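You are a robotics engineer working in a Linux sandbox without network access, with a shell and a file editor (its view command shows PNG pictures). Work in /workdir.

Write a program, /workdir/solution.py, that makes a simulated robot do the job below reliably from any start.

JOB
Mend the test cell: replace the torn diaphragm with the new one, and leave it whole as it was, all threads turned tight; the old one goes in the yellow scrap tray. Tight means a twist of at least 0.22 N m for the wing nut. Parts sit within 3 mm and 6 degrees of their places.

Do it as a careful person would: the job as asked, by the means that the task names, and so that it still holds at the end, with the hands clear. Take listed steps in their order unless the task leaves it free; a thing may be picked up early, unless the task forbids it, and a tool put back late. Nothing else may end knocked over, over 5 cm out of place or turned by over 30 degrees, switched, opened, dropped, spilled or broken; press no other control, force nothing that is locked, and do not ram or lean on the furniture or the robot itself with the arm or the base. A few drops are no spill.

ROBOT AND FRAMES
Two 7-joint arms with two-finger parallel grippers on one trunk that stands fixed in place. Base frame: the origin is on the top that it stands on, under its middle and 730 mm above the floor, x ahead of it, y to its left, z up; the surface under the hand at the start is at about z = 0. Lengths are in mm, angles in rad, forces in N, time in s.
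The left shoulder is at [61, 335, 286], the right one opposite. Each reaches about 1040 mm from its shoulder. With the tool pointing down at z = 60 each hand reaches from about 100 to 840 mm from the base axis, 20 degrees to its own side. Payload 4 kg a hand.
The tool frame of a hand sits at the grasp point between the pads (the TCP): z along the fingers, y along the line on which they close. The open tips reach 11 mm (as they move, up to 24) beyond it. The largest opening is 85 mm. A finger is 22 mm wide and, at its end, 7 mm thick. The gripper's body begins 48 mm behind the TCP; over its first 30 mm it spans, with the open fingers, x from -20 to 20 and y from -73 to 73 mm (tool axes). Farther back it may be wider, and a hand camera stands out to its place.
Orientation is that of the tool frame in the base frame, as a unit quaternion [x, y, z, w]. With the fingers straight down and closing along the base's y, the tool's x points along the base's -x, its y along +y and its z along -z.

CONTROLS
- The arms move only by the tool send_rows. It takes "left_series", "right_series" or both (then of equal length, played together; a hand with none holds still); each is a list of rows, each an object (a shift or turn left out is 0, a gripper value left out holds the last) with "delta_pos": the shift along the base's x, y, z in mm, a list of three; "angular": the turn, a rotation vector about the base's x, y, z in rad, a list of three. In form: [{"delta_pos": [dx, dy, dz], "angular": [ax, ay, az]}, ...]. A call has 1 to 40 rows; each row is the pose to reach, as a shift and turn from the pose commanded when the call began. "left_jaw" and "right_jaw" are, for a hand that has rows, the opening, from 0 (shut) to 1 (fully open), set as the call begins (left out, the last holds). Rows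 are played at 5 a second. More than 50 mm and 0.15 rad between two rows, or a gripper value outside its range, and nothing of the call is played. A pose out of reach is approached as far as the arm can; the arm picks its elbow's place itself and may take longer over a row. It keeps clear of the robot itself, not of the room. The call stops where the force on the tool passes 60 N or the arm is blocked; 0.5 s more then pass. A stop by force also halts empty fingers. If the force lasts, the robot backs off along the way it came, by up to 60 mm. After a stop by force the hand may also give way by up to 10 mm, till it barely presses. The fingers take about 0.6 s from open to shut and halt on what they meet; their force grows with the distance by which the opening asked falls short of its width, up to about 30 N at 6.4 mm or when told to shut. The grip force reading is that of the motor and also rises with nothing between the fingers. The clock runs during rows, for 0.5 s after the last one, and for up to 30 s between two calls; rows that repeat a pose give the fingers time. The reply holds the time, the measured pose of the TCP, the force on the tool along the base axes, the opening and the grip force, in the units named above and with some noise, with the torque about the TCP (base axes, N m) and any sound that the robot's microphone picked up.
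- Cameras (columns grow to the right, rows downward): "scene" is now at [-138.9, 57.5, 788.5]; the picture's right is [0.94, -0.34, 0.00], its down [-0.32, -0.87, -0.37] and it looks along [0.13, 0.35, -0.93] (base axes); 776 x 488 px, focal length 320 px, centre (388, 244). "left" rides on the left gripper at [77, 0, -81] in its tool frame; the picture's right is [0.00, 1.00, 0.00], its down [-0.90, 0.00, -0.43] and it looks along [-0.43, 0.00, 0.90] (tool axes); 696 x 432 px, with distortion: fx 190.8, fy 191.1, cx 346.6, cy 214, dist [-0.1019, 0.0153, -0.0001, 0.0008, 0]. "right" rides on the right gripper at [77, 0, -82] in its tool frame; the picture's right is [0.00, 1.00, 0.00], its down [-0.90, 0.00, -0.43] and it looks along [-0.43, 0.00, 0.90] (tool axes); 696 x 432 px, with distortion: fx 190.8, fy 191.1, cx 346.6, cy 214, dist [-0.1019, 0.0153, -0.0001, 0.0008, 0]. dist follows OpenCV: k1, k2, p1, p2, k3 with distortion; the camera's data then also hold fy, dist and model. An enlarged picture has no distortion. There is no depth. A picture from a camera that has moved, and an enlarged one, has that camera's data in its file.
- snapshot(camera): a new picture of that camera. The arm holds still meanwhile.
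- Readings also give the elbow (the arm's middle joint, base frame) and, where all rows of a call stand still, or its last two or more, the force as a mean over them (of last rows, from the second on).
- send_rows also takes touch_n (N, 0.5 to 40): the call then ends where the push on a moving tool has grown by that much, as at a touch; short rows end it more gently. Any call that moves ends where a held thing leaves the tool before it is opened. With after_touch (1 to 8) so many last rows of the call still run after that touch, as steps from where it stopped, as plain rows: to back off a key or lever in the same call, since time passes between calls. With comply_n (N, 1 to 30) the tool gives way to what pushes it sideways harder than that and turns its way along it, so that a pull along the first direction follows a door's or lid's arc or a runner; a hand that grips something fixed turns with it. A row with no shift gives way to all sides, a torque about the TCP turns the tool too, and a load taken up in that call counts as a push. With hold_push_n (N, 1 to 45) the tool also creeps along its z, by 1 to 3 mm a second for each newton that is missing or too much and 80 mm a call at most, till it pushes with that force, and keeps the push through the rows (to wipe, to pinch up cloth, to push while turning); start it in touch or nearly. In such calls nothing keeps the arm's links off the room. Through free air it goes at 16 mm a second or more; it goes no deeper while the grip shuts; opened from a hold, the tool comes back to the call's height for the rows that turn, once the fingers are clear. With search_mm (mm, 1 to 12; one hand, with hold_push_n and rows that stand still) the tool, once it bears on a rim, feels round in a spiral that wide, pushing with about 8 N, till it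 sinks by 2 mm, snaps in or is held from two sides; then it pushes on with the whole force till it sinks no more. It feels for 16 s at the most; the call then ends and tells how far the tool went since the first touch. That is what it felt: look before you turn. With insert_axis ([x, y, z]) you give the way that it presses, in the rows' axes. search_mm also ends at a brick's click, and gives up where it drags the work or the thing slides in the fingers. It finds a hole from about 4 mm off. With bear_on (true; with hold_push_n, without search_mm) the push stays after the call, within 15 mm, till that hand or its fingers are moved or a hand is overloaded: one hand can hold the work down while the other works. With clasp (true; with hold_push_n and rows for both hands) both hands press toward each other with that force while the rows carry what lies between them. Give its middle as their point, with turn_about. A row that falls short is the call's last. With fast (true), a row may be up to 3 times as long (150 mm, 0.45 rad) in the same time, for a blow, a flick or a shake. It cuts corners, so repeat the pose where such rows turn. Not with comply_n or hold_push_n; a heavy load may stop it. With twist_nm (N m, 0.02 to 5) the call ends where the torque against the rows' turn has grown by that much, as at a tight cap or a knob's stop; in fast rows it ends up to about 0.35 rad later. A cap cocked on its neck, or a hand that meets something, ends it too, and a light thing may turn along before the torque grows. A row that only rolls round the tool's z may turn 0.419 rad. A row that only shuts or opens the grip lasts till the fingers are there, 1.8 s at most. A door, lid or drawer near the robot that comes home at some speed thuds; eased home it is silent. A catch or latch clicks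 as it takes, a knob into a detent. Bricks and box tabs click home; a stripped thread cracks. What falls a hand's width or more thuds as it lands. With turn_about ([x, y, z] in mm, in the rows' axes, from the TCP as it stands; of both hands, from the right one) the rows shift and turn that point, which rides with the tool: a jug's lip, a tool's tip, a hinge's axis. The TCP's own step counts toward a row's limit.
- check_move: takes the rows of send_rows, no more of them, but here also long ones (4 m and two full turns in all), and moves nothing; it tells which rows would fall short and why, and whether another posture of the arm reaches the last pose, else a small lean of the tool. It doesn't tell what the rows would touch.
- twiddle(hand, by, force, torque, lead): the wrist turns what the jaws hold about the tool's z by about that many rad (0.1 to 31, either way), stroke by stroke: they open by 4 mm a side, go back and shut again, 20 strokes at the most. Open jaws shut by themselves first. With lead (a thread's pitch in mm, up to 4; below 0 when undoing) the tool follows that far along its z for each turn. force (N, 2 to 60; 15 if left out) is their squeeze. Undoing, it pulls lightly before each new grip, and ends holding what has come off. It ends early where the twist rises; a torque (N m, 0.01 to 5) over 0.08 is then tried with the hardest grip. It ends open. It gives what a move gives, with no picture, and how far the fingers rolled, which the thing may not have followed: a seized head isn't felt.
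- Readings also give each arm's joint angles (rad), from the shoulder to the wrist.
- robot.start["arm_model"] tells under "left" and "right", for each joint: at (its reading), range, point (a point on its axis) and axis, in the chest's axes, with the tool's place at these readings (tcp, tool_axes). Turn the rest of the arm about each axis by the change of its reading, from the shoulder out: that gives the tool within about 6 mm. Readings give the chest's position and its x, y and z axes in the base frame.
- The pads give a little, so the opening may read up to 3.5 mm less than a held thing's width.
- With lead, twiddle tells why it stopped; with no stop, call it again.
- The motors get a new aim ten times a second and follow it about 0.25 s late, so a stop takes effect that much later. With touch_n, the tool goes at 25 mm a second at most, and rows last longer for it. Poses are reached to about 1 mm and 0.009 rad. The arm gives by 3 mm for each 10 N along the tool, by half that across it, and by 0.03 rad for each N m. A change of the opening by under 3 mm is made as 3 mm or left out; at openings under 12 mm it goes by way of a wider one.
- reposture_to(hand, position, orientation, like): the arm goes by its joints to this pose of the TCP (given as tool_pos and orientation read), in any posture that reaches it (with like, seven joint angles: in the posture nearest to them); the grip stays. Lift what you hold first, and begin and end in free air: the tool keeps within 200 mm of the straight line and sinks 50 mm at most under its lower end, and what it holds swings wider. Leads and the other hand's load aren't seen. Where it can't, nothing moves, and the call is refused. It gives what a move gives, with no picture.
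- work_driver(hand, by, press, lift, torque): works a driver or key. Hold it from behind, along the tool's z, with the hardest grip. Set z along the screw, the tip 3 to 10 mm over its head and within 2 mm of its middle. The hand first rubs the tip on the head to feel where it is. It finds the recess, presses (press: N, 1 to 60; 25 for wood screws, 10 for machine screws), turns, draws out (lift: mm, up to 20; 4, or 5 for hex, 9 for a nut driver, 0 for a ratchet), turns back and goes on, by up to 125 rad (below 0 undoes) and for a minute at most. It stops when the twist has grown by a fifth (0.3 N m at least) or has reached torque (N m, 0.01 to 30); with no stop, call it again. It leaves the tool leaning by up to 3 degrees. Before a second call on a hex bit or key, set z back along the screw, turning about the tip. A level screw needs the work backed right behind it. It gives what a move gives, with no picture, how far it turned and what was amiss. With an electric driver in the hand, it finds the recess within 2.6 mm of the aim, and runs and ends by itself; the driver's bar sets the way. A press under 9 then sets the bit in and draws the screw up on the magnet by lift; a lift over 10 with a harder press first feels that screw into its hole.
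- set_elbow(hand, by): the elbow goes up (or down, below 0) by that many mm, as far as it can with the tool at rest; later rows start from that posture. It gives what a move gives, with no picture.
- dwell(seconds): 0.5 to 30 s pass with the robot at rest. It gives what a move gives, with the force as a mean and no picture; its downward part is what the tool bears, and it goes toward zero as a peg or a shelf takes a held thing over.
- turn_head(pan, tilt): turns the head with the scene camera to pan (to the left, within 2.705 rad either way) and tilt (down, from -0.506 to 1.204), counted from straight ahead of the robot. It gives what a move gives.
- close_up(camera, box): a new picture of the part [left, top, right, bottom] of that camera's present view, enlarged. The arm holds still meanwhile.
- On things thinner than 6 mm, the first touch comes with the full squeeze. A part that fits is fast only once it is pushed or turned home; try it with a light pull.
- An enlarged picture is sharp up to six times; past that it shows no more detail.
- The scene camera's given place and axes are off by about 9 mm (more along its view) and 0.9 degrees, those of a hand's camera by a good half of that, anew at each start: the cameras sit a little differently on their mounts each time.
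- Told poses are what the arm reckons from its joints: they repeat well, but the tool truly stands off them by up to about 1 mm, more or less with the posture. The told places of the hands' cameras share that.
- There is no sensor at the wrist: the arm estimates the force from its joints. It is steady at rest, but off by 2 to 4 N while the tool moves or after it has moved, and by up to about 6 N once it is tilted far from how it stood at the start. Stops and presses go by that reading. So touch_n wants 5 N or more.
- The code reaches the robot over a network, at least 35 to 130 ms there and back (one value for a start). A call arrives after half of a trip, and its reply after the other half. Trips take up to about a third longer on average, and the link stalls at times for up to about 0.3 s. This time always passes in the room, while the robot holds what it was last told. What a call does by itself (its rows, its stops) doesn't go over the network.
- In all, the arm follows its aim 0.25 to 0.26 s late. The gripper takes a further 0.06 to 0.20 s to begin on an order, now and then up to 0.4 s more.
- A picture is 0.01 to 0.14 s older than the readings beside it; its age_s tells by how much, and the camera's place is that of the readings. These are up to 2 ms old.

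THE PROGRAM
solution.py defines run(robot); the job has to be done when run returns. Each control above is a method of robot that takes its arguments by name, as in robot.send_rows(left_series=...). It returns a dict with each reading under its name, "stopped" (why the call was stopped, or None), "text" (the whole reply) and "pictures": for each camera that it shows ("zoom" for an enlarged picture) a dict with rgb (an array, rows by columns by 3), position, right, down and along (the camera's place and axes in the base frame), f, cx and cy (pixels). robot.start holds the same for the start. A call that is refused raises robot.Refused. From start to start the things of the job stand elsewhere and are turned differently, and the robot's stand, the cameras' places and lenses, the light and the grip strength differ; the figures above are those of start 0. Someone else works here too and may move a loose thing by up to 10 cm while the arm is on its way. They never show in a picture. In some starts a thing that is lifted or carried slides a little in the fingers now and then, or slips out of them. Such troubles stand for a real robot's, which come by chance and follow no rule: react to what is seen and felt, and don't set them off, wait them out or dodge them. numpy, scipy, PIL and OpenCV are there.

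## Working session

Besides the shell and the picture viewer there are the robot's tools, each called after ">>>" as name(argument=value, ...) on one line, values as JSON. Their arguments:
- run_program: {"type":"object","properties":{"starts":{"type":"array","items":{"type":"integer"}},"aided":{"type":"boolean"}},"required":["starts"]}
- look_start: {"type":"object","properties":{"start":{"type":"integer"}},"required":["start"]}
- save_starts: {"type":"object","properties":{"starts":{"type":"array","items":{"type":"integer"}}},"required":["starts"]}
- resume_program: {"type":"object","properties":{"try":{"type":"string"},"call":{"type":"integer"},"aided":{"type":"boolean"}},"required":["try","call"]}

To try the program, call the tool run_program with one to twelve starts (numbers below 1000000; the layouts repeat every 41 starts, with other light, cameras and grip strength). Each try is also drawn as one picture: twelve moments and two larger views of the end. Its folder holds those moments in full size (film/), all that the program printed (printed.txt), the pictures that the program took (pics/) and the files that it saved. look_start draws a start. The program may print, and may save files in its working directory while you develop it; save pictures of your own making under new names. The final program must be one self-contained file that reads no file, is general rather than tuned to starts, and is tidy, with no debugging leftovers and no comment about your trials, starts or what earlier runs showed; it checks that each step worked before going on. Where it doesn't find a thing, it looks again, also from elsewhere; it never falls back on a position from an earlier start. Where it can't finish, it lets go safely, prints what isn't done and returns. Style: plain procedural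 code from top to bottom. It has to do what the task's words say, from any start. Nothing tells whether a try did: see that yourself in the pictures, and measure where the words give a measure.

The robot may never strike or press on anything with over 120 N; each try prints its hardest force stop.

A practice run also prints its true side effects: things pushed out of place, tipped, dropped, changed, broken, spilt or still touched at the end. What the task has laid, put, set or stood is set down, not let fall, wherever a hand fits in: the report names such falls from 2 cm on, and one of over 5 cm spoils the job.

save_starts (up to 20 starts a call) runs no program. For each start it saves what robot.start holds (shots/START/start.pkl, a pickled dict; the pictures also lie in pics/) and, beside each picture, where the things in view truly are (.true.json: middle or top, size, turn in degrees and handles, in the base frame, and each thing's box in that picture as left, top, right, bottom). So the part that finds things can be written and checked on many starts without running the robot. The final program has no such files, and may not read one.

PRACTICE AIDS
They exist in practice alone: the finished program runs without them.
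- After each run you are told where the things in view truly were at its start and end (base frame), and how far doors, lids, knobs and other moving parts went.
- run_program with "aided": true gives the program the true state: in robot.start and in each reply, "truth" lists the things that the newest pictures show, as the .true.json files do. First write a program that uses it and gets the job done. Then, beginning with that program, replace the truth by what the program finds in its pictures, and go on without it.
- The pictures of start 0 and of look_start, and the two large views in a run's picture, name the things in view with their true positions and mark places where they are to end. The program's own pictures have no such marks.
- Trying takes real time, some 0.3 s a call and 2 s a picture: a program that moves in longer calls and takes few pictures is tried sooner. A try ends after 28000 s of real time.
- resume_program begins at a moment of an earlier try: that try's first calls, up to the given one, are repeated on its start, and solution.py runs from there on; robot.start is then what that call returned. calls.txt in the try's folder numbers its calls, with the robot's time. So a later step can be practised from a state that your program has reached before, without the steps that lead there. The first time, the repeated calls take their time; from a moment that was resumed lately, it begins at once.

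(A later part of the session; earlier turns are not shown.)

View /workdir/pics/m.png

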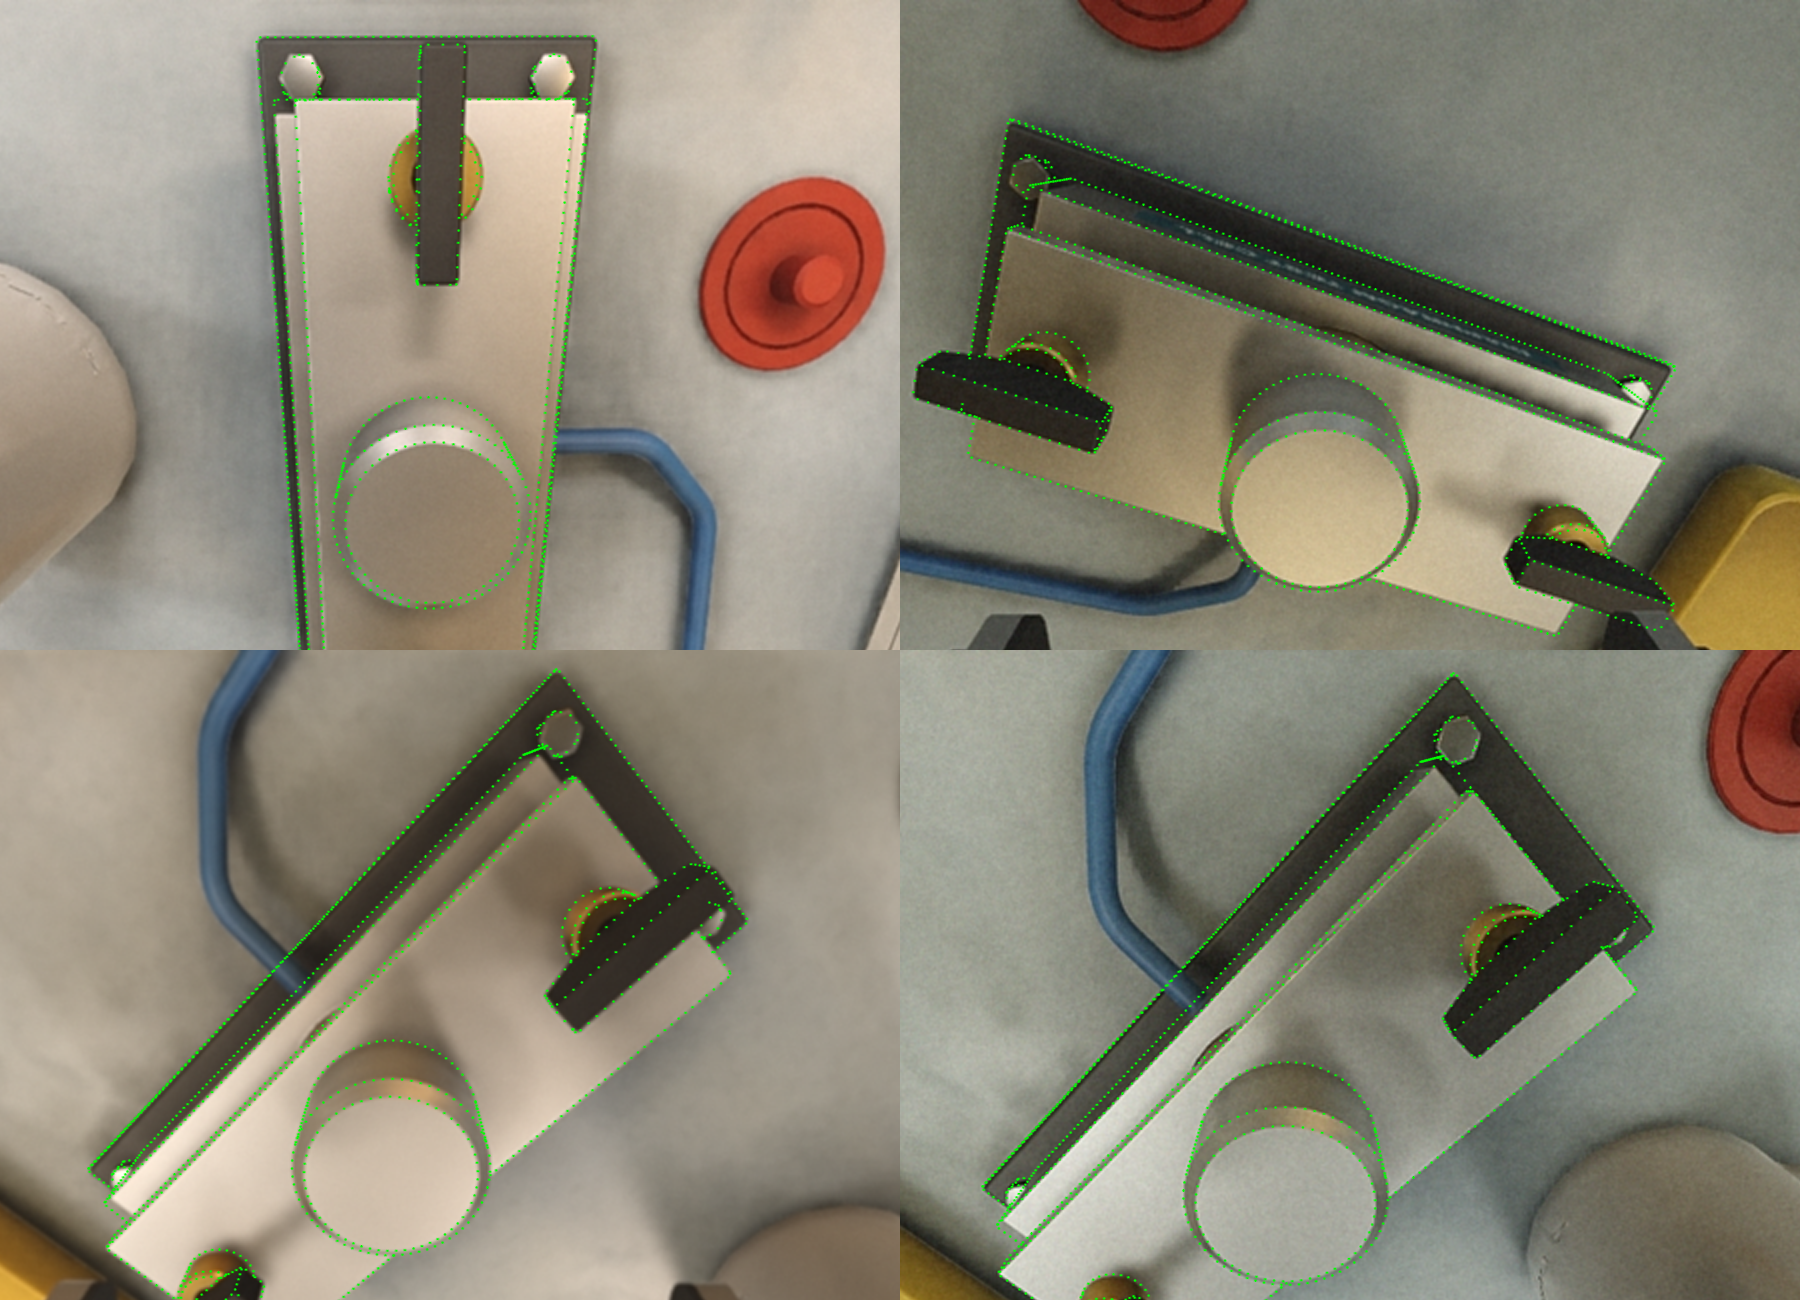

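```bash
cd /workdir; ls; ls src dev; cat src/a_head.py; cat src/b_shapes.py
```

```text
dev
pics
runs
shots
solution.py
src
start0
tab.py
dev:
e1.py
e2.py
e3.py
e4.py
e5.py
e6.py
e7.py
g1.py
g2.py
g3.py
lib0.py
mk.sh
mont.py
off.py
sumchk.py
vis0.py

src:
a_head.py
b_shapes.py
d_vision.py
"""Replace the torn diaphragm of the test cell.

One arm does the job while the other stands aside.  Every part is found by
fitting its outline to pictures of the hand camera, on the bench, in the cell
and in the fingers.  Lengths are in mm and angles in rad; a pose is a 4 x 4
matrix in the base frame, and a part's own origin is the middle of its foot.
"""
import itertools
import math

import cv2
import numpy as np
from scipy.optimize import least_squares
from scipy.spatial import ConvexHull
from scipy.spatial.transform import Rotation

UP = np.array([0.0, 0.0, 1.0])
TURN = 2 * math.pi
DEG = math.pi / 180


# ---------------------------------------------------------------- geometry

def pose_of(place=(0, 0, 0), turn=(0, 0, 0)):
    pose = np.eye(4)
    pose[:3, :3] = Rotation.from_rotvec(turn).as_matrix()
    pose[:3, 3] = place
    return pose


def standing(place, yaw=0.0):
    return pose_of(place, yaw * UP)


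def apply(pose, points):
    return np.asarray(points, float) @ pose[:3, :3].T + pose[:3, 3]


def inverse(pose):
    return np.linalg.inv(pose)


def shifted(pose, shift):
    return pose_of(shift) @ pose


def heading(angle):
    return np.array([math.cos(angle), math.sin(angle), 0.0])


def bearing(vector):
    return math.atan2(vector[1], vector[0])


def wrap(angle, period=TURN):
    return (angle + period / 2) % period - period / 2


def unit(vectors):
    return vectors / np.maximum(np.linalg.norm(vectors, axis=-1, keepdims=True), 1e-9)


def apart(a, b):
    """The level distance between two places."""
    return math.hypot(a[0] - b[0], a[1] - b[1])


def tilt_of(pose):
    return math.acos(min(1.0, max(-1.0, pose[2, 2])))


def yaw_of(pose):
    return bearing(pose[:3, 0])


# ------------------------------------------------------------------ shapes

def lathe(profile, x=0.0):
    """A turned solid from its (radius, height) outline, counter-clockwise."""
    profile = np.array(profile, float)
    section = np.zeros((500, 200), np.uint8)
    cv2.fillPoly(section, [np.round(profile * 5).astype(np.int32)], 1)
    section = cv2.erode(section, np.ones((3, 3), np.uint8), borderValue=1)
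    return {"kind": "lathe", "profile": profile, "at": np.array([x, 0.0, 0.0]), "section": section}


def prism(one_face, other_face):
    faces = np.array([one_face, other_face], float)
    return {"kind": "prism", "faces": faces, "planes": ConvexHull(faces.reshape(-1, 3)).equations}


def block(x0, x1, y0, y1, z0, z1):
    corners = [(x0, y0), (x1, y0), (x1, y1), (x0, y1)]
    return prism([(x, y, z0) for x, y in corners], [(x, y, z1) for x, y in corners])


def coil(radius, wire, turns, z0, z1):
    return {"kind": "coil", "radius": radius, "wire": wire, "turns": turns, "z0": z0, "z1": z1}


def inside(solid, points):
    if solid["kind"] == "prism":
        return (points @ solid["planes"][:, :3].T + solid["planes"][:, 3]).max(-1) < -0.15
    if solid["kind"] == "lathe":
        local = points - solid["at"]
        r = np.clip(np.hypot(local[..., 0], local[..., 1]) * 5 + 0.5, 0, 199).astype(int)
        z = np.clip(local[..., 2] * 5 + 0.5, 0, 499).astype(int)
        return (solid["section"][z, r] > 0) & (local[..., 2] > 0.2)
    pitch = (solid["z1"] - solid["z0"]) / solid["turns"]
    phase = np.arctan2(points[..., 1], points[..., 0]) / TURN % 1
    lap = np.clip(np.round((points[..., 2] - solid["z0"]) / pitch - phase), 0, solid["turns"] - 1)
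    across = np.hypot(points[..., 0], points[..., 1]) - solid["radius"]
    return np.hypot(across, points[..., 2] - solid["z0"] - (lap + phase) * pitch) < solid["wire"] - 0.25


def along_line(a, b, gap):
    count = int(np.linalg.norm(b - a) / gap)
    share = (np.arange(count)[:, None] + 0.5) / max(count, 1)
    return a + share * (b - a), np.tile(unit(b - a), (count, 1))


def outline(solid, eye, gap):
    """Points and directions along the edges and contours that an eye may see."""
    lines = []
    if solid["kind"] == "prism":
        one, other = solid["faces"]
        for i in range(len(one)):
            for a, b in ((one[i - 1], one[i]), (other[i - 1], other[i]), (one[i], other[i])):
                lines.append(along_line(a, b, gap))
    elif solid["kind"] == "lathe":
        sight = eye - solid["at"]
        for (r0, z0), (r, z) in zip(np.roll(solid["profile"], 1, 0), solid["profile"]):
            angles = np.linspace(0, TURN, int(TURN * r / gap), endpoint=False)
            out = np.stack([np.cos(angles), np.sin(angles), 0 * angles], 1)
            lines.append((solid["at"] + r * out + z * UP, np.cross(UP, out)))
            if r == r0 and z > z0 and math.hypot(*sight[:2]) > r > 0:
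                for side in (-1, 1):
                    rim = heading(bearing(sight) + side * math.acos(r / math.hypot(*sight[:2])))
                    lines.append(along_line(solid["at"] + r * rim + z0 * UP, solid["at"] + r * rim + z * UP, gap))
    else:
        share = np.linspace(0, 1, int(solid["turns"] * TURN * solid["radius"] / gap))
        angles = share * solid["turns"] * TURN
        core = np.stack([solid["radius"] * np.cos(angles), solid["radius"] * np.sin(angles),
                         solid["z0"] + share * (solid["z1"] - solid["z0"])], 1)
        run = unit(np.gradient(core, axis=0))
        out = unit(np.cross(run, eye - core)) * solid["wire"]
        lines += [(core + out, run), (core - out, run)]
    return np.concatenate([line[0] for line in lines]), np.concatenate([line[1] for line in lines])


def hidden(points, eye, bodies):
    """Which points lie behind or in one of the bodies, given as (solids, pose)."""
    steps = 0.7 * 1.11 ** np.arange(50) + 0.35 * np.arange(50)
    rays = points[:, None] + unit(eye - points)[:, None] * steps[:, None]
    rays = np.where((steps < np.linalg.norm(eye - points, axis=1)[:, None])[..., None], rays, eye)
    covered = np.zeros(len(points), bool)
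    for solids, pose in bodies:
        local = apply(inverse(pose), rays)
        for solid in solids:
            covered[~covered] = inside(solid, local[~covered]).any(1)
    return covered
```

```bash
cd /workdir; cat src/d_vision.py; cat dev/off.py; cat dev/g2.py; cat dev/g3.py
```

```text
# ------------------------------------------------------------------ vision

def view_of(picture, mount=np.eye(4)):
    """A picture with its camera; mount is the camera's true pose in its told one."""
    told = np.eye(4)
    told[:3] = np.stack([picture[key] for key in ("right", "down", "along", "position")], 1)
    told[:3, :3] = Rotation.from_matrix(told[:3, :3]).as_matrix()
    return {"told": told, "pose": told @ mount, "rgb": np.asarray(picture["rgb"]), "dist": picture.get("dist"),
            "focal": np.array([picture["f"], picture.get("fy", picture["f"])]),
            "centre": np.array([picture["cx"], picture["cy"]]), "fingers": [], "slopes": {}}


def project(view, points):
    local = apply(inverse(view["pose"]), points)
    flat = local[..., :2] / np.maximum(local[..., 2:], 1e-3)
    if view["dist"] is not None:
        k1, k2, p1, p2, k3 = view["dist"]
        flat = np.clip(flat, -9, 9)
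        x, y = flat[..., 0], flat[..., 1]
        r2 = x * x + y * y
        gain = 1 + r2 * (k1 + r2 * (k2 + r2 * k3))
        flat = np.stack([x * gain + 2 * p1 * x * y + p2 * (r2 + 2 * x * x),
                         y * gain + p1 * (r2 + 2 * y * y) + 2 * p2 * x * y], -1)
    return flat * view["focal"] + view["centre"] - 0.5


def in_frame(view, pixels, margin=4):
    rows, columns = view["rgb"].shape[:2]
    return ((pixels >= margin) & (pixels < np.array([columns, rows]) - margin)).all(-1)


def pixels_per_mm(view, point):
    return view["focal"][0] / max(30.0, apply(inverse(view["pose"]), point)[2])


def pick_up(image, pixels):
    """The image's values at any array of pixel places."""
    flat = np.clip(pixels, -5, 5000).astype(np.float32).reshape(-1, pixels.shape[-2], 2)
    values = [cv2.remap(image, flat[i:i + 30000], None, cv2.INTER_LINEAR) for i in range(0, len(flat), 30000)]
    return np.concatenate(values).reshape(pixels.shape[:-1] + image.shape[2:])


def slopes(view, blur):
    """The picture's structure tensor, in units of its own grain."""
    blur = max(1.0, round(blur * 2) / 2)
    if blur not in view["slopes"]:
        smooth = cv2.GaussianBlur(np.log(view["rgb"].astype(np.float32) + 25), (0, 0), blur)
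        dx, dy = (cv2.Sobel(smooth, cv2.CV_32F, *order) for order in ((1, 0), (0, 1)))
        tensor = np.stack([(dx * dx).sum(2), (dx * dy).sum(2), (dy * dy).sum(2)], 2)
        grain = max(np.median(tensor[::3, ::3, 0] + tensor[::3, ::3, 2]), (0.03 / blur) ** 2)
        view["slopes"][blur] = tensor / np.float32(grain)
    return view["slopes"][blur]


def edge_strength(tensor, pixels, normals):
    """How much steeper the picture is across an edge than along it."""
    xx, xy, yy = np.moveaxis(pick_up(tensor, pixels), -1, 0)
    nx, ny = normals[..., 0], normals[..., 1]
    across = np.maximum(xx * nx * nx + 2 * xy * nx * ny + yy * ny * ny, 0)
    return np.maximum(np.sqrt(across) - 1.5 * np.sqrt(np.maximum(xx + yy - across, 0)), 0)


def seen_edges(view, solids, pose, others, gap):
    """The part's edge points and directions, in its own frame, that show in the view."""
    eye = view["pose"][:3, 3]
    lines = [outline(solid, apply(inverse(pose), eye), gap) for solid in solids]
    points, runs = (np.concatenate(column) for column in zip(*lines))
    keep = in_frame(view, project(view, apply(pose, points)))
    points, runs = points[keep], runs[keep]
    keep = ~hidden(apply(pose, points), eye, [(solids, pose)] + list(others) + view["fingers"])
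    return points[keep], runs[keep]


def edges_in_picture(view, pose, points, runs):
    pixels = project(view, apply(pose, points))
    ahead = unit(project(view, apply(pose, points + 0.1 * runs)) - pixels)
    return pixels, ahead[:, ::-1] * (1, -1)


def edge_offsets(view, pixels, normals, reach):
    """For each edge point, the way to the likeliest edge within reach, and a weight."""
    steps = np.linspace(-1, 1, 33) * max(2.0 * reach, 2.5)
    strength = edge_strength(slopes(view, reach / 4), pixels[:, None] + normals[:, None] * steps[:, None],
                             normals[:, None])
    before, here, after = strength[:, :-2], strength[:, 1:-1], strength[:, 2:]
    merit = (here >= before) * (here > after) * here / (here + 4) * np.exp(-0.5 * (steps[1:-1] / max(reach, 1)) ** 2)
    best = np.arange(len(pixels)), merit.argmax(1)
    bend = np.minimum(before[best] - 2 * here[best] + after[best], -1e-6)
    offsets = steps[1:-1][best[1]] + np.clip((before[best] - after[best]) / (2 * bend), -1, 1) * (steps[1] - steps[0])
    return offsets, merit[best] * (here[best] > 1.5)


def nudged(pose, step, frame):
    """The pose shifted and turned by six numbers in the axes of a frame."""
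    return frame @ pose_of(step[:3], step[3:]) @ inverse(frame) @ pose


def fit_step(rows, offsets, weights, reach, total, spread):
    """One robust least-squares step; spread is how far each number may stray from zero."""
    step = np.zeros(len(spread))
    for _ in range(4):
        weight = weights / (1 + ((offsets - rows @ step) / (0.5 * reach)) ** 2) ** 2 / reach ** 2
        step = np.linalg.solve(rows.T @ (rows * weight[:, None]) + np.diag(spread ** -2.0),
                               rows.T @ (weight * offsets) - total / spread ** 2)
    return step


def refine(view, solids, pose, others, spread, frame=None, reaches=(1.0, 0.6, 0.4, 0.3, 0.25), gap=1.5):
    """Draws the part's edges onto those of the picture; gives the pose and how well they match."""
    frame = pose if frame is None else frame
    spread = np.maximum(spread, 1e-6)
    total = np.zeros(6)
    scale = pixels_per_mm(view, pose[:3, 3])
    for i, reach in enumerate(reaches):
        now = nudged(pose, total, frame)
        if i in (0, len(reaches) // 2):
            points, runs = seen_edges(view, solids, now, others, gap)
        if len(points) < 12:
            return now, 0.0
        pixels, normals = edges_in_picture(view, now, points, runs)
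        offsets, weights = edge_offsets(view, pixels, normals, reach * scale)
        rows = np.stack([((project(view, apply(nudged(pose, total + step, frame), points)) - pixels) * normals).sum(1)
                         for step in 1e-4 * np.eye(6)], 1) / 1e-4
        total += fit_step(rows, offsets, weights, max(reach * scale, 1.0), total, spread)
    now = nudged(pose, total, frame)
    offsets, weights = edge_offsets(view, *edges_in_picture(view, now, points, runs), 0.25 * scale)
    return now, float(np.mean(weights * (np.abs(offsets) < max(0.4 * scale, 1.0))))


def search(view, solids, poses, others, shifts, coarse, count=1, gap=2.5):
    """The best few of the poses, each tried at all the shifts, which lie about coarse apart."""
    found = []
    for pose in poses:
        points, runs = seen_edges(view, solids, pose, others, gap)
        if len(points) < 12:
            continue
        normals = edges_in_picture(view, pose, points, runs)[1]
        tensor = slopes(view, 0.6 * coarse * pixels_per_mm(view, pose[:3, 3]))
        strength = edge_strength(tensor, project(view, apply(pose, points) + shifts[:, None]), normals)
        scores = (strength / (strength + 4)).mean(1)
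        for _ in range(count):
            best = scores.argmax()
            found.append((float(scores[best]), shifted(pose, shifts[best])))
            scores[np.linalg.norm(shifts - shifts[best], axis=1) < 2.5 * coarse] = -1
    return [pose for _, pose in sorted(found, key=lambda pair: -pair[0])[:count]]


def grid(reach, step, one=(1, 0, 0), other=(0, 1, 0)):
    ticks = np.arange(-round(reach / step), round(reach / step) + 1) * step
    return (ticks[:, None, None] * np.array(one) + ticks[None, :, None] * np.array(other)).reshape(-1, 3)


def calibrate(views, solids, guesses):
    """Fits a standing thing's place and yaw together with the camera's mount; guesses has a pose per view."""
    spread = np.array([1e3, 1e3, 1e3, 6, 6, 6, 0.012, 0.012, 0.012])
    numbers = np.r_[guesses[-1][:2, 3], yaw_of(guesses[-1]), np.zeros(6)]

    def arrange(values):
        for view in views:
            view["pose"] = view["told"] @ pose_of(values[3:6], values[6:])
        return standing((values[0], values[1], 0), values[2])

    def misfit(values):
        pose = arrange(values)
        return np.concatenate([((project(view, apply(pose, points)) - targets) * normals).sum(1)
                               for view, (points, targets, normals) in zip(views, matches)]
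                              + [0.3 * (values / spread)[3:]])

    for reaches in ((2.5, 2, 1.5, 1, 0.7, 0.5), (0.7, 0.5, 0.4)):
        matches = []
        for view, guess in zip(views, guesses):
            pose = refine(view, solids, guess, [], [3, 3, 3, 0.01, 0.01, 0.03], reaches=reaches, gap=3.0)[0]
            points, runs = seen_edges(view, solids, pose, [], 3.0)
            pixels, normals = edges_in_picture(view, pose, points, runs)
            scale = pixels_per_mm(view, pose[:3, 3])
            offsets, weights = edge_offsets(view, pixels, normals, 0.4 * scale)
            matches.append((points, pixels + offsets[:, None] * normals, normals * weights[:, None] ** 0.5 / scale))
        numbers = least_squares(misfit, numbers, loss="soft_l1", f_scale=0.15, x_scale=[1, 1, 0.01] + [1] * 3 + [0.01] * 3).x
        guesses = [arrange(numbers)] * len(views)
    return guesses[0], pose_of(numbers[3:6], numbers[6:]), float(np.percentile(np.abs(misfit(numbers)), 75))


import pickle,json,glob,sys,time,os
from PIL import Image
for f in sorted(glob.glob('/workdir/src/[a-e]_*.py')): exec(compile(open(f).read(),f,'exec'))
np.set_printoptions(precision=2,suppress=True,linewidth=170)
def loadpic(png):
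    d=json.load(open(png[:-4]+'.json')); d={k:(np.array(v) if isinstance(v,list) else v) for k,v in d.items()}
    d['rgb']=np.array(Image.open(png).convert('RGB')); return d
def draw(view,items,k=1,gap=1.0):
    im=cv2.resize(view['rgb'],None,fx=k,fy=k,interpolation=cv2.INTER_CUBIC)
    for it in items:
        P,T=seen_edges(view,it[0],it[1],it[2] if len(it)>2 else [],gap)
        for q in project(view,apply(it[1],P)): cv2.circle(im,tuple(np.round(((q+.5)*k-.5)*16).astype(int)),10,(0,255,0),-1,cv2.LINE_AA,4)
    return im
def sheet(ims,cols,sc=1.0,out='/workdir/pics/m.png'):
    ims=[cv2.resize(i,None,fx=sc,fy=sc,interpolation=cv2.INTER_AREA) for i in ims]
    h=max(i.shape[0] for i in ims); w=max(i.shape[1] for i in ims)
    W=np.zeros((h*((len(ims)+cols-1)//cols),w*cols,3),np.uint8)
    for n,i in enumerate(ims): W[h*(n//cols):h*(n//cols)+i.shape[0],w*(n%cols):w*(n%cols)+i.shape[1]]=i
    Image.fromarray(W).save(out)
import builtins
def fit_dims(build,d,free,items,reaches=(1,.7,.5,.4,.3),gap=1.5,posefree=(1,1,0,0,0,1),prior=2.0):
    """items: list of [view,pose,others]; fits dims + per-item pose"""
    G=globals(); d=dict(d)
    def outl(dd,eye,tape):
        it=iter(tape) if tape else None
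        def myint(x):
            if it is not None: return next(it)
            tape.append(builtins.int(x)); return tape[-1]
        sol=build(dd); G['int']=myint
        try: L=[outline(s,eye,gap) for s in sol]
        finally: del G['int']
        return sol,np.concatenate([l[0] for l in L]),np.concatenate([l[1] for l in L])
    pf=[i for i in range(6) if posefree[i]]
    for reach in reaches:
        n=len(free); blocks=[]
        for v,pose,others in items:
            eye=apply(inverse(pose),v['pose'][:3,3]); tape=[]
            sol,P,T=outl(d,eye,tape)
            k=in_frame(v,project(v,apply(pose,P))); k[k]=~hidden(apply(pose,P[k]),v['pose'][:3,3],[(sol,pose)]+others+v['fingers'])
            q,nr=edges_in_picture(v,pose,P[k],T[k]); sc=pixels_per_mm(v,pose[:3,3])
            o,w=edge_offsets(v,q,nr,reach*sc)
            J=[]
            for f in free:
                dd=dict(d); dd[f]+=1e-3
                J.append(((project(v,apply(pose,outl(dd,eye,tape)[1][k]))-q)*nr).sum(1)/1e-3)
            for i in pf:
                J.append(((project(v,apply(nudged(pose,1e-4*np.eye(6)[i],pose),P[k]))-q)*nr).sum(1)/1e-4)
            blocks.append((np.stack(J,1)/sc,o/sc,w))
        m=len(pf); N=n+m*len(items); A=np.zeros((sum(len(b[1]) for b in blocks),N)); r=0
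        for j,(J,o,w) in enumerate(blocks):
            A[r:r+len(o),:n]=J[:,:n]; A[r:r+len(o),n+m*j:n+m*j+m]=J[:,n:]; r+=len(o)
        sp=np.r_[[prior]*n,np.tile([2 if i<3 else .05 for i in pf],len(items))]
        o=np.concatenate([b[1] for b in blocks]); w=np.concatenate([b[2] for b in blocks])
        st=fit_step(A,o,w,reach,np.zeros(N),sp)
        for i,f in enumerate(free): d[f]=float(d[f]+st[i])
        for j,it in enumerate(items):
            s6=np.zeros(6); s6[pf]=st[n+m*j:n+m*j+m]; it[1]=nudged(it[1],s6,it[1])
    return {k:round(v,2) for k,v in d.items()}
exec(open('/workdir/dev/off.py').read())
def hexb(x,y,r,z0,z1,ph): 
    c=[(x+r*math.cos(a+ph),y+r*math.sin(a+ph)) for a in np.arange(6)*TURN/6]
    return prism([(a,b,z0) for a,b in c],[(a,b,z1) for a,b in c])
def cell(d):
    s=[block(-d['px'],d['px'],-d['py'],d['py'],0,d['pz']),block(-d['bx'],d['bx'],-d['by'],d['by'],d['pz'],d['bz']),block(-d['cx'],d['cx'],-d['cy'],d['cy'],53,61),
       lathe([(0,61),(22,61),(22,91-d['dc']),(22-d['dr'],91),(0,91)])]
    s+=[hexb(a*d['hx'],b*d['hy'],d['hr'],d['pz'],d['hz'],d['ph']) for a in(-1,1) for b in(-1,1)]
    for x in(-d['nx'],d['nx']):
        s.append(lathe([(0,61),(d['nr'],61),(d['nr'],d['nz']-1),(d['nr']-1,d['nz']),(0,d['nz'])],x))
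        w=[(d['w0'],d['nz']),(d['w1'],d['z1']),(d['w2'],d['z2'])]; w=w+[(-a,z) for a,z in w[::-1]]
        s.append(prism([(x+a,-d['wy'],z) for a,z in w],[(x+a,d['wy'],z) for a,z in w]))
    return s
d=dict(px=105,py=42,pz=6,bx=86,by=36,bz=42,cx=83,cy=29,dc=3,dr=3,hx=96,hy=32,hr=5.5,hz=10,ph=0,nx=68,nr=9.5,nz=72,w0=9,w1=19,z1=80,w2=18,z2=89,wy=4)
def cal(s,sol):
    D=[pickle.load(open(f'/workdir/runs/013_start{s}/cal{i}.pkl','rb')) for i in range(5)]
    t=[t for x in D for t in x['truth'] if t['name']=='cell cover'][0]
    vs=[view_of(x['pictures']['zoom']) for x in D]
    pose=standing(np.array(t['centre'])*[1,1,0],(t['yaw'] if t['yaw']==-45 else 45)*DEG)
    t0=time.time()
    g=[search(v,sol,[pose],[],grid(16,1.5),1.5,gap=5)[0] for v in vs]
    p,m,q=calibrate(vs,sol,g)
    print(s,p[:3,3]-pose[:3,3],round(yaw_of(p)/DEG,2),m[:3,3],Rotation.from_matrix(m[:3,:3]).as_rotvec()/DEG,round(q,3),round(time.time()-t0,1))
    return vs,p,m
if __name__=='__main__':
  for rnd in range(2):
    items=[]
    for s in (12,35,7,2):
        sol=cell(d)
        vs,p,m=cal(s,sol if rnd else sol[2:4]); items+=[[v,p,[]] for v in vs[1:]]
    d=fit_dims(cell,d,[k for k in d if k!='ph'],items,reaches=(1.5,1.5,1,1,.7,.5,.4),gap=2.5); print(d)
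  sheet([draw(it[0],[(cell(d),it[1])],k=2,gap=2)[:700] for it in (items[2],)],1)
exec(open('/workdir/dev/g2.py').read().split("if __name__")[0])
d.update({'px': 106, 'py': 46, 'pz': 6, 'hx': 96, 'hy': 34, 'hr': 5.7, 'hz': 10,'nz': 72.35, 'w0': 6.54, 'w1': 18.7, 'z1': 78.6, 'w2': 18.7, 'z2': 89, 'wy': 3.9})
items=[]
for s in (12,35,7,2):
    vs,p,m=cal(s,cell(d)); items+=[[v,p,[]] for v in vs[1:]]
d=fit_dims(cell,d,[k for k in d if k!='ph'],items,reaches=(1.2,1,1,.7,.5,.4,.3),gap=2.5); print(d)
for s in (12,35,7,2,3,4,10,11,15,16,17,39): cal(s,cell(d))
sheet([draw(it[0],[(cell(d),it[1])],k=2,gap=2)[:650,300:1200] for it in (items[1],items[10],items[15],items[7])],2)
```

```bash
cd /workdir; cat dev/lib0.py; cat dev/mk.sh; cat dev/mont.py; ls runs
```

```text
import numpy as np, cv2, math, pickle
from scipy.spatial.transform import Rotation as Rot
np.set_printoptions(precision=2,suppress=True,linewidth=160)
S={}
def init(robot,hand='right'):
    S['robot']=robot; S['hand']=hand; S['r']=robot.start; S['n']=0
def call(name,**k):
    r=getattr(S['robot'],name)(**k); S['n']+=1
    if S['hand']+'_tool_pos' in r: S['r']=r
    return r
def pos(): return np.array(S['r'][S['hand']+'_tool_pos'],float)
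def ori(): return Rot.from_quat(S['r'][S['hand']+'_orientation'])
def rd(k): return S['r'][S['hand']+'_'+k]
def down(az):
    c,s=math.cos(az),math.sin(az)
    return Rot.from_matrix(np.array([[c,s,0],[s,-c,0],[0,0,-1.]]).T)
def azim():
    x=ori().as_matrix()[:,0]; return math.atan2(x[1],x[0])
def rows_to(p,R=None,step=30,astep=0.14,rv=None):
    d=np.array(p,float)-pos()
    if rv is None: rv=np.zeros(3) if R is None else (R*ori().inv()).as_rotvec()
    n=int(max(1,math.ceil(np.linalg.norm(d)/step),math.ceil(np.linalg.norm(rv)/astep)))
    return [dict(delta_pos=(d*i/n).tolist(),angular=(np.array(rv)*i/n).tolist()) for i in range(1,n+1)]
def send(rows,jaw=None,**k):
    k[S['hand']+'_series']=rows
    if jaw is not None: k[S['hand']+'_jaw']=float(jaw)/85
    return call('send_rows',**k)
def move(p,R=None,jaw=None,step=30,hold=1,**k):
    rows=rows_to(p,R,step)
    rows+= [rows[-1]]*hold
    r=send(rows[:40],jaw,**k)
    if r['stopped']: print('STOP',r['stopped'])
    return r
def grip(w,n=4):
    return send([dict(delta_pos=[0,0,0])]*n,w)
def show(tag=''):
    print(S['n'],tag,'t',S['r'].get('time'),'p',pos(),'az %.1f'%math.degrees(azim()),'F',rd('wrist_force'),'T',rd('ft_torque'),'open',rd('opening'),rd('grasp_force'),'j',rd('joint angles'),S['r'].get('stopped'), [l for l in S['r']['text'].split('\n') if not l.startswith(('left_','right_','chest','head','time'))])
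def truth(r,names=None):
    for t in r.get('truth',[]):
        if 'hose' in t['name'] or 'tray' in t['name'] or 'leaf' in t['name']: continue
        if names is None or t['name'] in names: print('   ',{k:v for k,v in t.items() if k!='box'})
def project(pic,P):
    P=np.atleast_2d(P)-pic['position']
    x=P@pic['right']/(P@pic['along']); y=P@pic['down']/(P@pic['along'])
    if 'dist' in pic:
        k1,k2,p1,p2,k3=pic['dist']; r2=x*x+y*y; g=1+k1*r2+k2*r2*r2+k3*r2**3
        x,y=x*g+2*p1*x*y+p2*(r2+2*x*x),y*g+p1*(r2+2*y*y)+2*p2*x*y
    return np.c_[pic['cx']+pic['f']*x,pic['cy']+pic.get('fy',pic['f'])*y]
def zoom(P,half):
    h=S['hand']; p0=S['robot'].start['pictures'][h] if h in S['robot'].start.get('pictures',{}) else None
    M=ori().as_matrix()
    pic=dict(position=pos()+M@[77,0,-82],right=M@[0,1,0],down=M@[-.9025,0,-.431],along=M@[-.431,0,.9025],f=190.8,cx=346.6,cy=214,dist=[-.1019,.0153,0,0,0])
    u,v=project(pic,P)[0]; w=half*190.8/((np.array(P)-pic['position'])@pic['along'])
    return call('close_up',camera=h,box=[max(0,u-w),max(0,v-w),min(696,u+w),min(432,v+w)])
A=math.radians
def turn(a,dz=0,step=0.4,hold=1,jaw=None,**k):
    n=int(math.ceil(abs(a)/step))
    rows=[dict(delta_pos=[0,0,dz*i/n],angular=[0,0,a*i/n]) for i in range(1,n+1)]
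    return send(rows+[rows[-1]]*hold,jaw,**k)
def short(tag=''):
    print(S['n'],tag,'t',S['r'].get('time'),'p',pos(),'az %.1f'%math.degrees(azim()),'F',rd('wrist_force'),'T',rd('ft_torque'),'o',rd('opening'),rd('grasp_force'),S['r'].get('stopped') or '', [l for l in S['r']['text'].split('\n') if not l.startswith(('left_','right','chest','head','time'))] or '')
import builtins
_LOG=open('log.txt','w')
def print(*a,**k):
    builtins.print(*a,**k,file=_LOG); _LOG.flush()
def truth(r,names=None,near=None):
    for t in r.get('truth',[]):
        if 'hose' in t['name'] or 'tray' in t['name'] or 'leaf' in t['name'] or t['name'] in ('stud cap','square bung','blanking plug','cable grommet'): continue
        if near is not None and np.linalg.norm(np.array(t.get('centre',t.get('top')))[:2]-near[:2])>30: continue
        if names is None or t['name'] in names: print('   ',*[v for k,v in t.items() if k!='box'])
U=np.array([1,1,0])/2**.5; V=np.array([-1,1,0])/2**.5; Z=np.array([0,0,1.])
def T(r,name): return [t for t in r['truth'] if t['name']==name]
def roll(a,dz=0,pre=0,jaw=None,post=0,step=0.41,**k):
    n=int(math.ceil(abs(a)/step))
    rows=[dict(delta_pos=[0,0,0])]*pre+[dict(delta_pos=[0,0,dz*i/n],angular=[0,0,a*i/n]) for i in range(1,n+1)]
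    return send(rows+[rows[-1]]*post,jaw,**k)
def park(p,z,jaw):
    move([*pos()[:2],150],hold=0); move([*p[:2],150],hold=0,step=45); move([*p[:2],z+6],hold=0)
    send([dict(delta_pos=[0,0,-i*2]) for i in range(1,8)],touch_n=6); short('parked')
    grip(jaw,2); move([*p[:2],150],hold=0,step=45)
def go(p,R=None,jaw=None,tol=0.25):
    move(p,R,jaw,hold=0,step=45)
    for i in range(2):
        if np.linalg.norm(pos()-p)<tol: break
        move(p,R,hold=0)
def touch(depth,n=6,step=2):
    k=int(depth/step)
    return send([dict(delta_pos=[0,0,-i*step]) for i in range(1,k+1)],touch_n=n)
#!/bin/bash
cat /workdir/dev/lib0.py $1 > /workdir/solution.py
import sys,glob
from PIL import Image
out=sys.argv[1]; cols=int(sys.argv[2]); sc=float(sys.argv[3]); fs=sys.argv[4:]
ims=[Image.open(f).convert('RGB') for f in fs]
w=int(696*sc); h=int(434*sc)
W=Image.new('RGB',(w*cols,h*((len(ims)+cols-1)//cols)))
from PIL import ImageDraw
for i,im in enumerate(ims):
    k=min(w/im.width,h/im.height); im=im.resize((int(im.width*k),int(im.height*k)),Image.LANCZOS)
    ImageDraw.Draw(im).text((2,2),'/'.join(fs[i].split('/')[-3:]).replace('/pics','').replace('.png',''),fill=(255,255,0))
    W.paste(im,(w*(i%cols),h*(i//cols)))
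W.save(out)
002_start1
005_start0
006_start1
007_start1
008_start1
009_start1
009_start8
009_start9
010_start1
011_start1
012_start0
012_start23
013_start10
013_start11
013_start12
013_start15
013_start16
013_start17
013_start2
013_start3
013_start35
013_start39
013_start4
013_start7
```

View /workdir/start0/pics/000_scene.png

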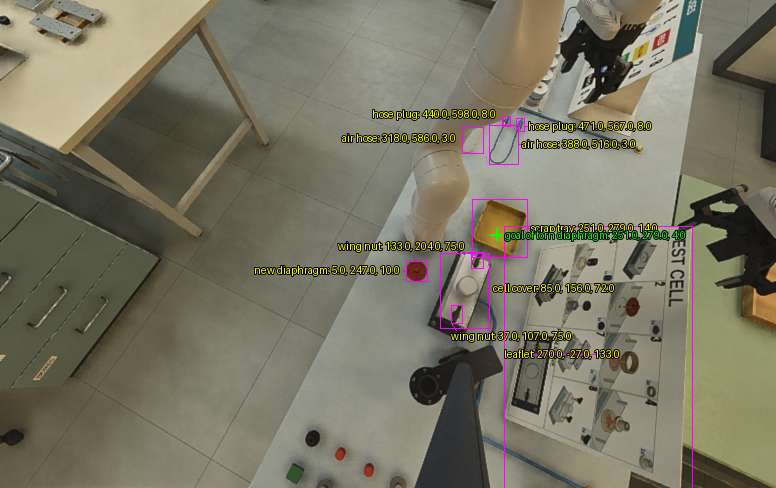

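```bash
cd /workdir; P=runs/011_start1/pics; python3 dev/mont.py pics/m.png 4 0.7 $(for n in 114 121 134 138 143 148 161 165 170 177 190 194 199 204 217 221 226 233 244 248; do echo $P/${n}_zoom.png; done); cat dev/e5.py | head -60; cat dev/e7.py
```

```text
def run(robot):
    init(robot)
    c=np.array([226.3,226.3,0]); R=down(A(45))
    move(c+[0,0,150],R,hold=0)
    parts=[('spring cap',99.5,70,50,430*U+70*V,78),('spring',80.5,45,50,470*U+30*V-500*U+330*U-75*V-30*V+0*V,60),('piston',78.5,39,40,0,55),('clamp ring',65,39,72,0,46),('torn diaphragm',67,36,35,0,45)]
    spots=[370*U+85*V,420*U-100*V,370*U-105*V,300*U+85*V-0*U,170*U-25*V]
    spots=[385*U+85*V,480*U-125*V,430*U-100*V,310*U+88*V,180*U-15*V]
    for (name,zg,zb,jaw,_,zc),pk in zip(parts,spots):
        go(c+[0,0,zg+50],R,jaw)
        r=zoom(c+[0,0,zc],40)
        go(c+[0,0,zg],R); grip(0,2); short('grip '+name)
        move(c+[0,0,zg+60],hold=0); short('lifted')
        r=zoom(pos()+[0,0,zc-zg],30); truth(r,[name])
        go(pk+[0,0,140],R); go(pk+[0,0,zg-zb+5],R); touch(10); short('down')
        grip(jaw,2); go(pk+[0,0,zg-zb+50],R)
        r=zoom(pk+[0,0,zc-zb],35); truth(r,[name])
        go(pk-77*U+[0,0,100],R)
        r=zoom(pk+[0,0,zc-zb],30)
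        move([*pos()[:2],150],hold=0)
    go(c+[0,0,110],R,0); r=zoom(c+[0,0,40],50)
    go(c-77*U+[0,0,110],R); r=zoom(c+[0,0,40],50)
    go(c+45*U+[0,0,80],R); touch(20,step=1); short('body top shut')
    go(c+45*U+[0,0,80],R); go(c+[0,0,80],R); touch(26,step=1); short('recess shut')
    go(c+[0,0,120],R)
    p=420*U+20*V+0*U; p=np.array([330.,190,0])
    for w in (0,20,40,56,72,85):
        go(p+[0,0,max(32,pos()[2])],down(A(135)),w); go(p+[0,0,30]); touch(24,step=1); short('table %d'%w); move(p+[0,0,34],hold=0)
    go(p+[0,0,150],R)
def dump(r,tag):
    pickle.dump({k:r[k] for k in r if k in('pictures','truth')}|{'tool':(pos(),ori().as_matrix(),rd('opening'))},open(f'{tag}.pkl','wb'))
def run(robot):
    init(robot)
    t=T(robot.start,'cell cover')[0]
    c=np.array(t['centre'])*[1,1,0]; a=A(45 if t['yaw']==-135 else -45)
    u=np.array([math.cos(a),math.sin(a),0])
    move(pos()+[0,0,350-pos()[2]],hold=0)
    S['hand']='left'
    move(pos()+[0,0,400-pos()[2]],hold=0)
    b=np.array([60,330,0]); d=c-b; e=math.atan2(d[1],d[0])+A(120)
    h=pos()-b; e0=math.atan2(h[1],h[0]); p0=pos()
    n=int((e-e0)/0.08)+1; r0=np.hypot(*h[:2])
    rows=[dict(delta_pos=(b+[(r0+(500-r0)*i/n)*math.cos(e0+(e-e0)*i/n),(r0+(500-r0)*i/n)*math.sin(e0+(e-e0)*i/n),400]-p0).tolist(),angular=[0,0,(e-e0)*i/n]) for i in range(1,n+1)]
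    try: send(rows)
    except robot.Refused as x: print(x)
    show()
    S['hand']='right'
    def sweep(p,az):
        cur=azim()
        if cur<a-A(100): cur+=2*np.pi
        if a<0 and cur>A(170): cur=cur-2*np.pi if rd('joint angles')[6]<0 else cur
        return send(rows_to(p,rv=[0,0,az-cur],step=45)[:40])
    show()
    sweep([*c[:2],350],a); show()
    for i,(p,az) in enumerate([(c+60*u+240*Z,a),(c-60*u+240*Z,a),(c-20*u+150*Z,a),(c+150*Z,a-A(70)),(c+150*Z,a-A(135))]):
        move(p,down(az),hold=1,step=45); show()
        if i<2: dump(call('snapshot',camera='right'),f'over{i}')
        dump(zoom(c+40*Z,115),f'cal{i}')
    move(c+150*Z,down(a),hold=0)
    for k in range(5):
        r=call('snapshot',camera='right'); 
        if not T(r,'new diaphragm'): break
        t=T(r,'new diaphragm')[0]; truth(r,['new diaphragm']); p=np.array(t['centre'])*[1,1,0]
        move(p+130*Z,down(a),jaw=35,hold=0,step=45); move(p+80*Z,hold=0)
        if np.linalg.norm(pos()-p-80*Z)>3: print('unreachable'); break
        r=zoom(p+10*Z,45); truth(r,['new diaphragm'])
        if k==0: dump(r,'nd_hover')
        if not T(r,'new diaphragm'): continue
        t=T(r,'new diaphragm')[0]; 
        if np.linalg.norm(np.array(t['centre'])[:2]-p[:2])>3 or t['tilt']>5: print('MOVED'); move(pos()+70*Z,hold=0); continue
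        move(p+31*Z,hold=0); grip(0,2)
        for q in (p+60*Z,p+150*Z,c+150*Z,p+150*Z,p+60*Z,p+36*Z):
            r=move(q,hold=0,step=45)
            print('  ',S['n'],pos(),rd('opening'),[(np.array(t['centre'])-pos(),t['yaw'],t['tilt']) for t in T(r,'new diaphragm')],r['stopped'] or '',[l for l in r['text'].split('\n') if not l.startswith(('left_','right','chest','head','time'))] or '')
            if rd('opening')<3: break
            if k==0 and q[2]==150 and q[0]==c[0]: dump(zoom(pos()-20*Z,36),'nd_hand')
        else: touch(10)
        grip(35,2); move([*pos()[:2],150],hold=0,step=45)
    print(r.keys())
```

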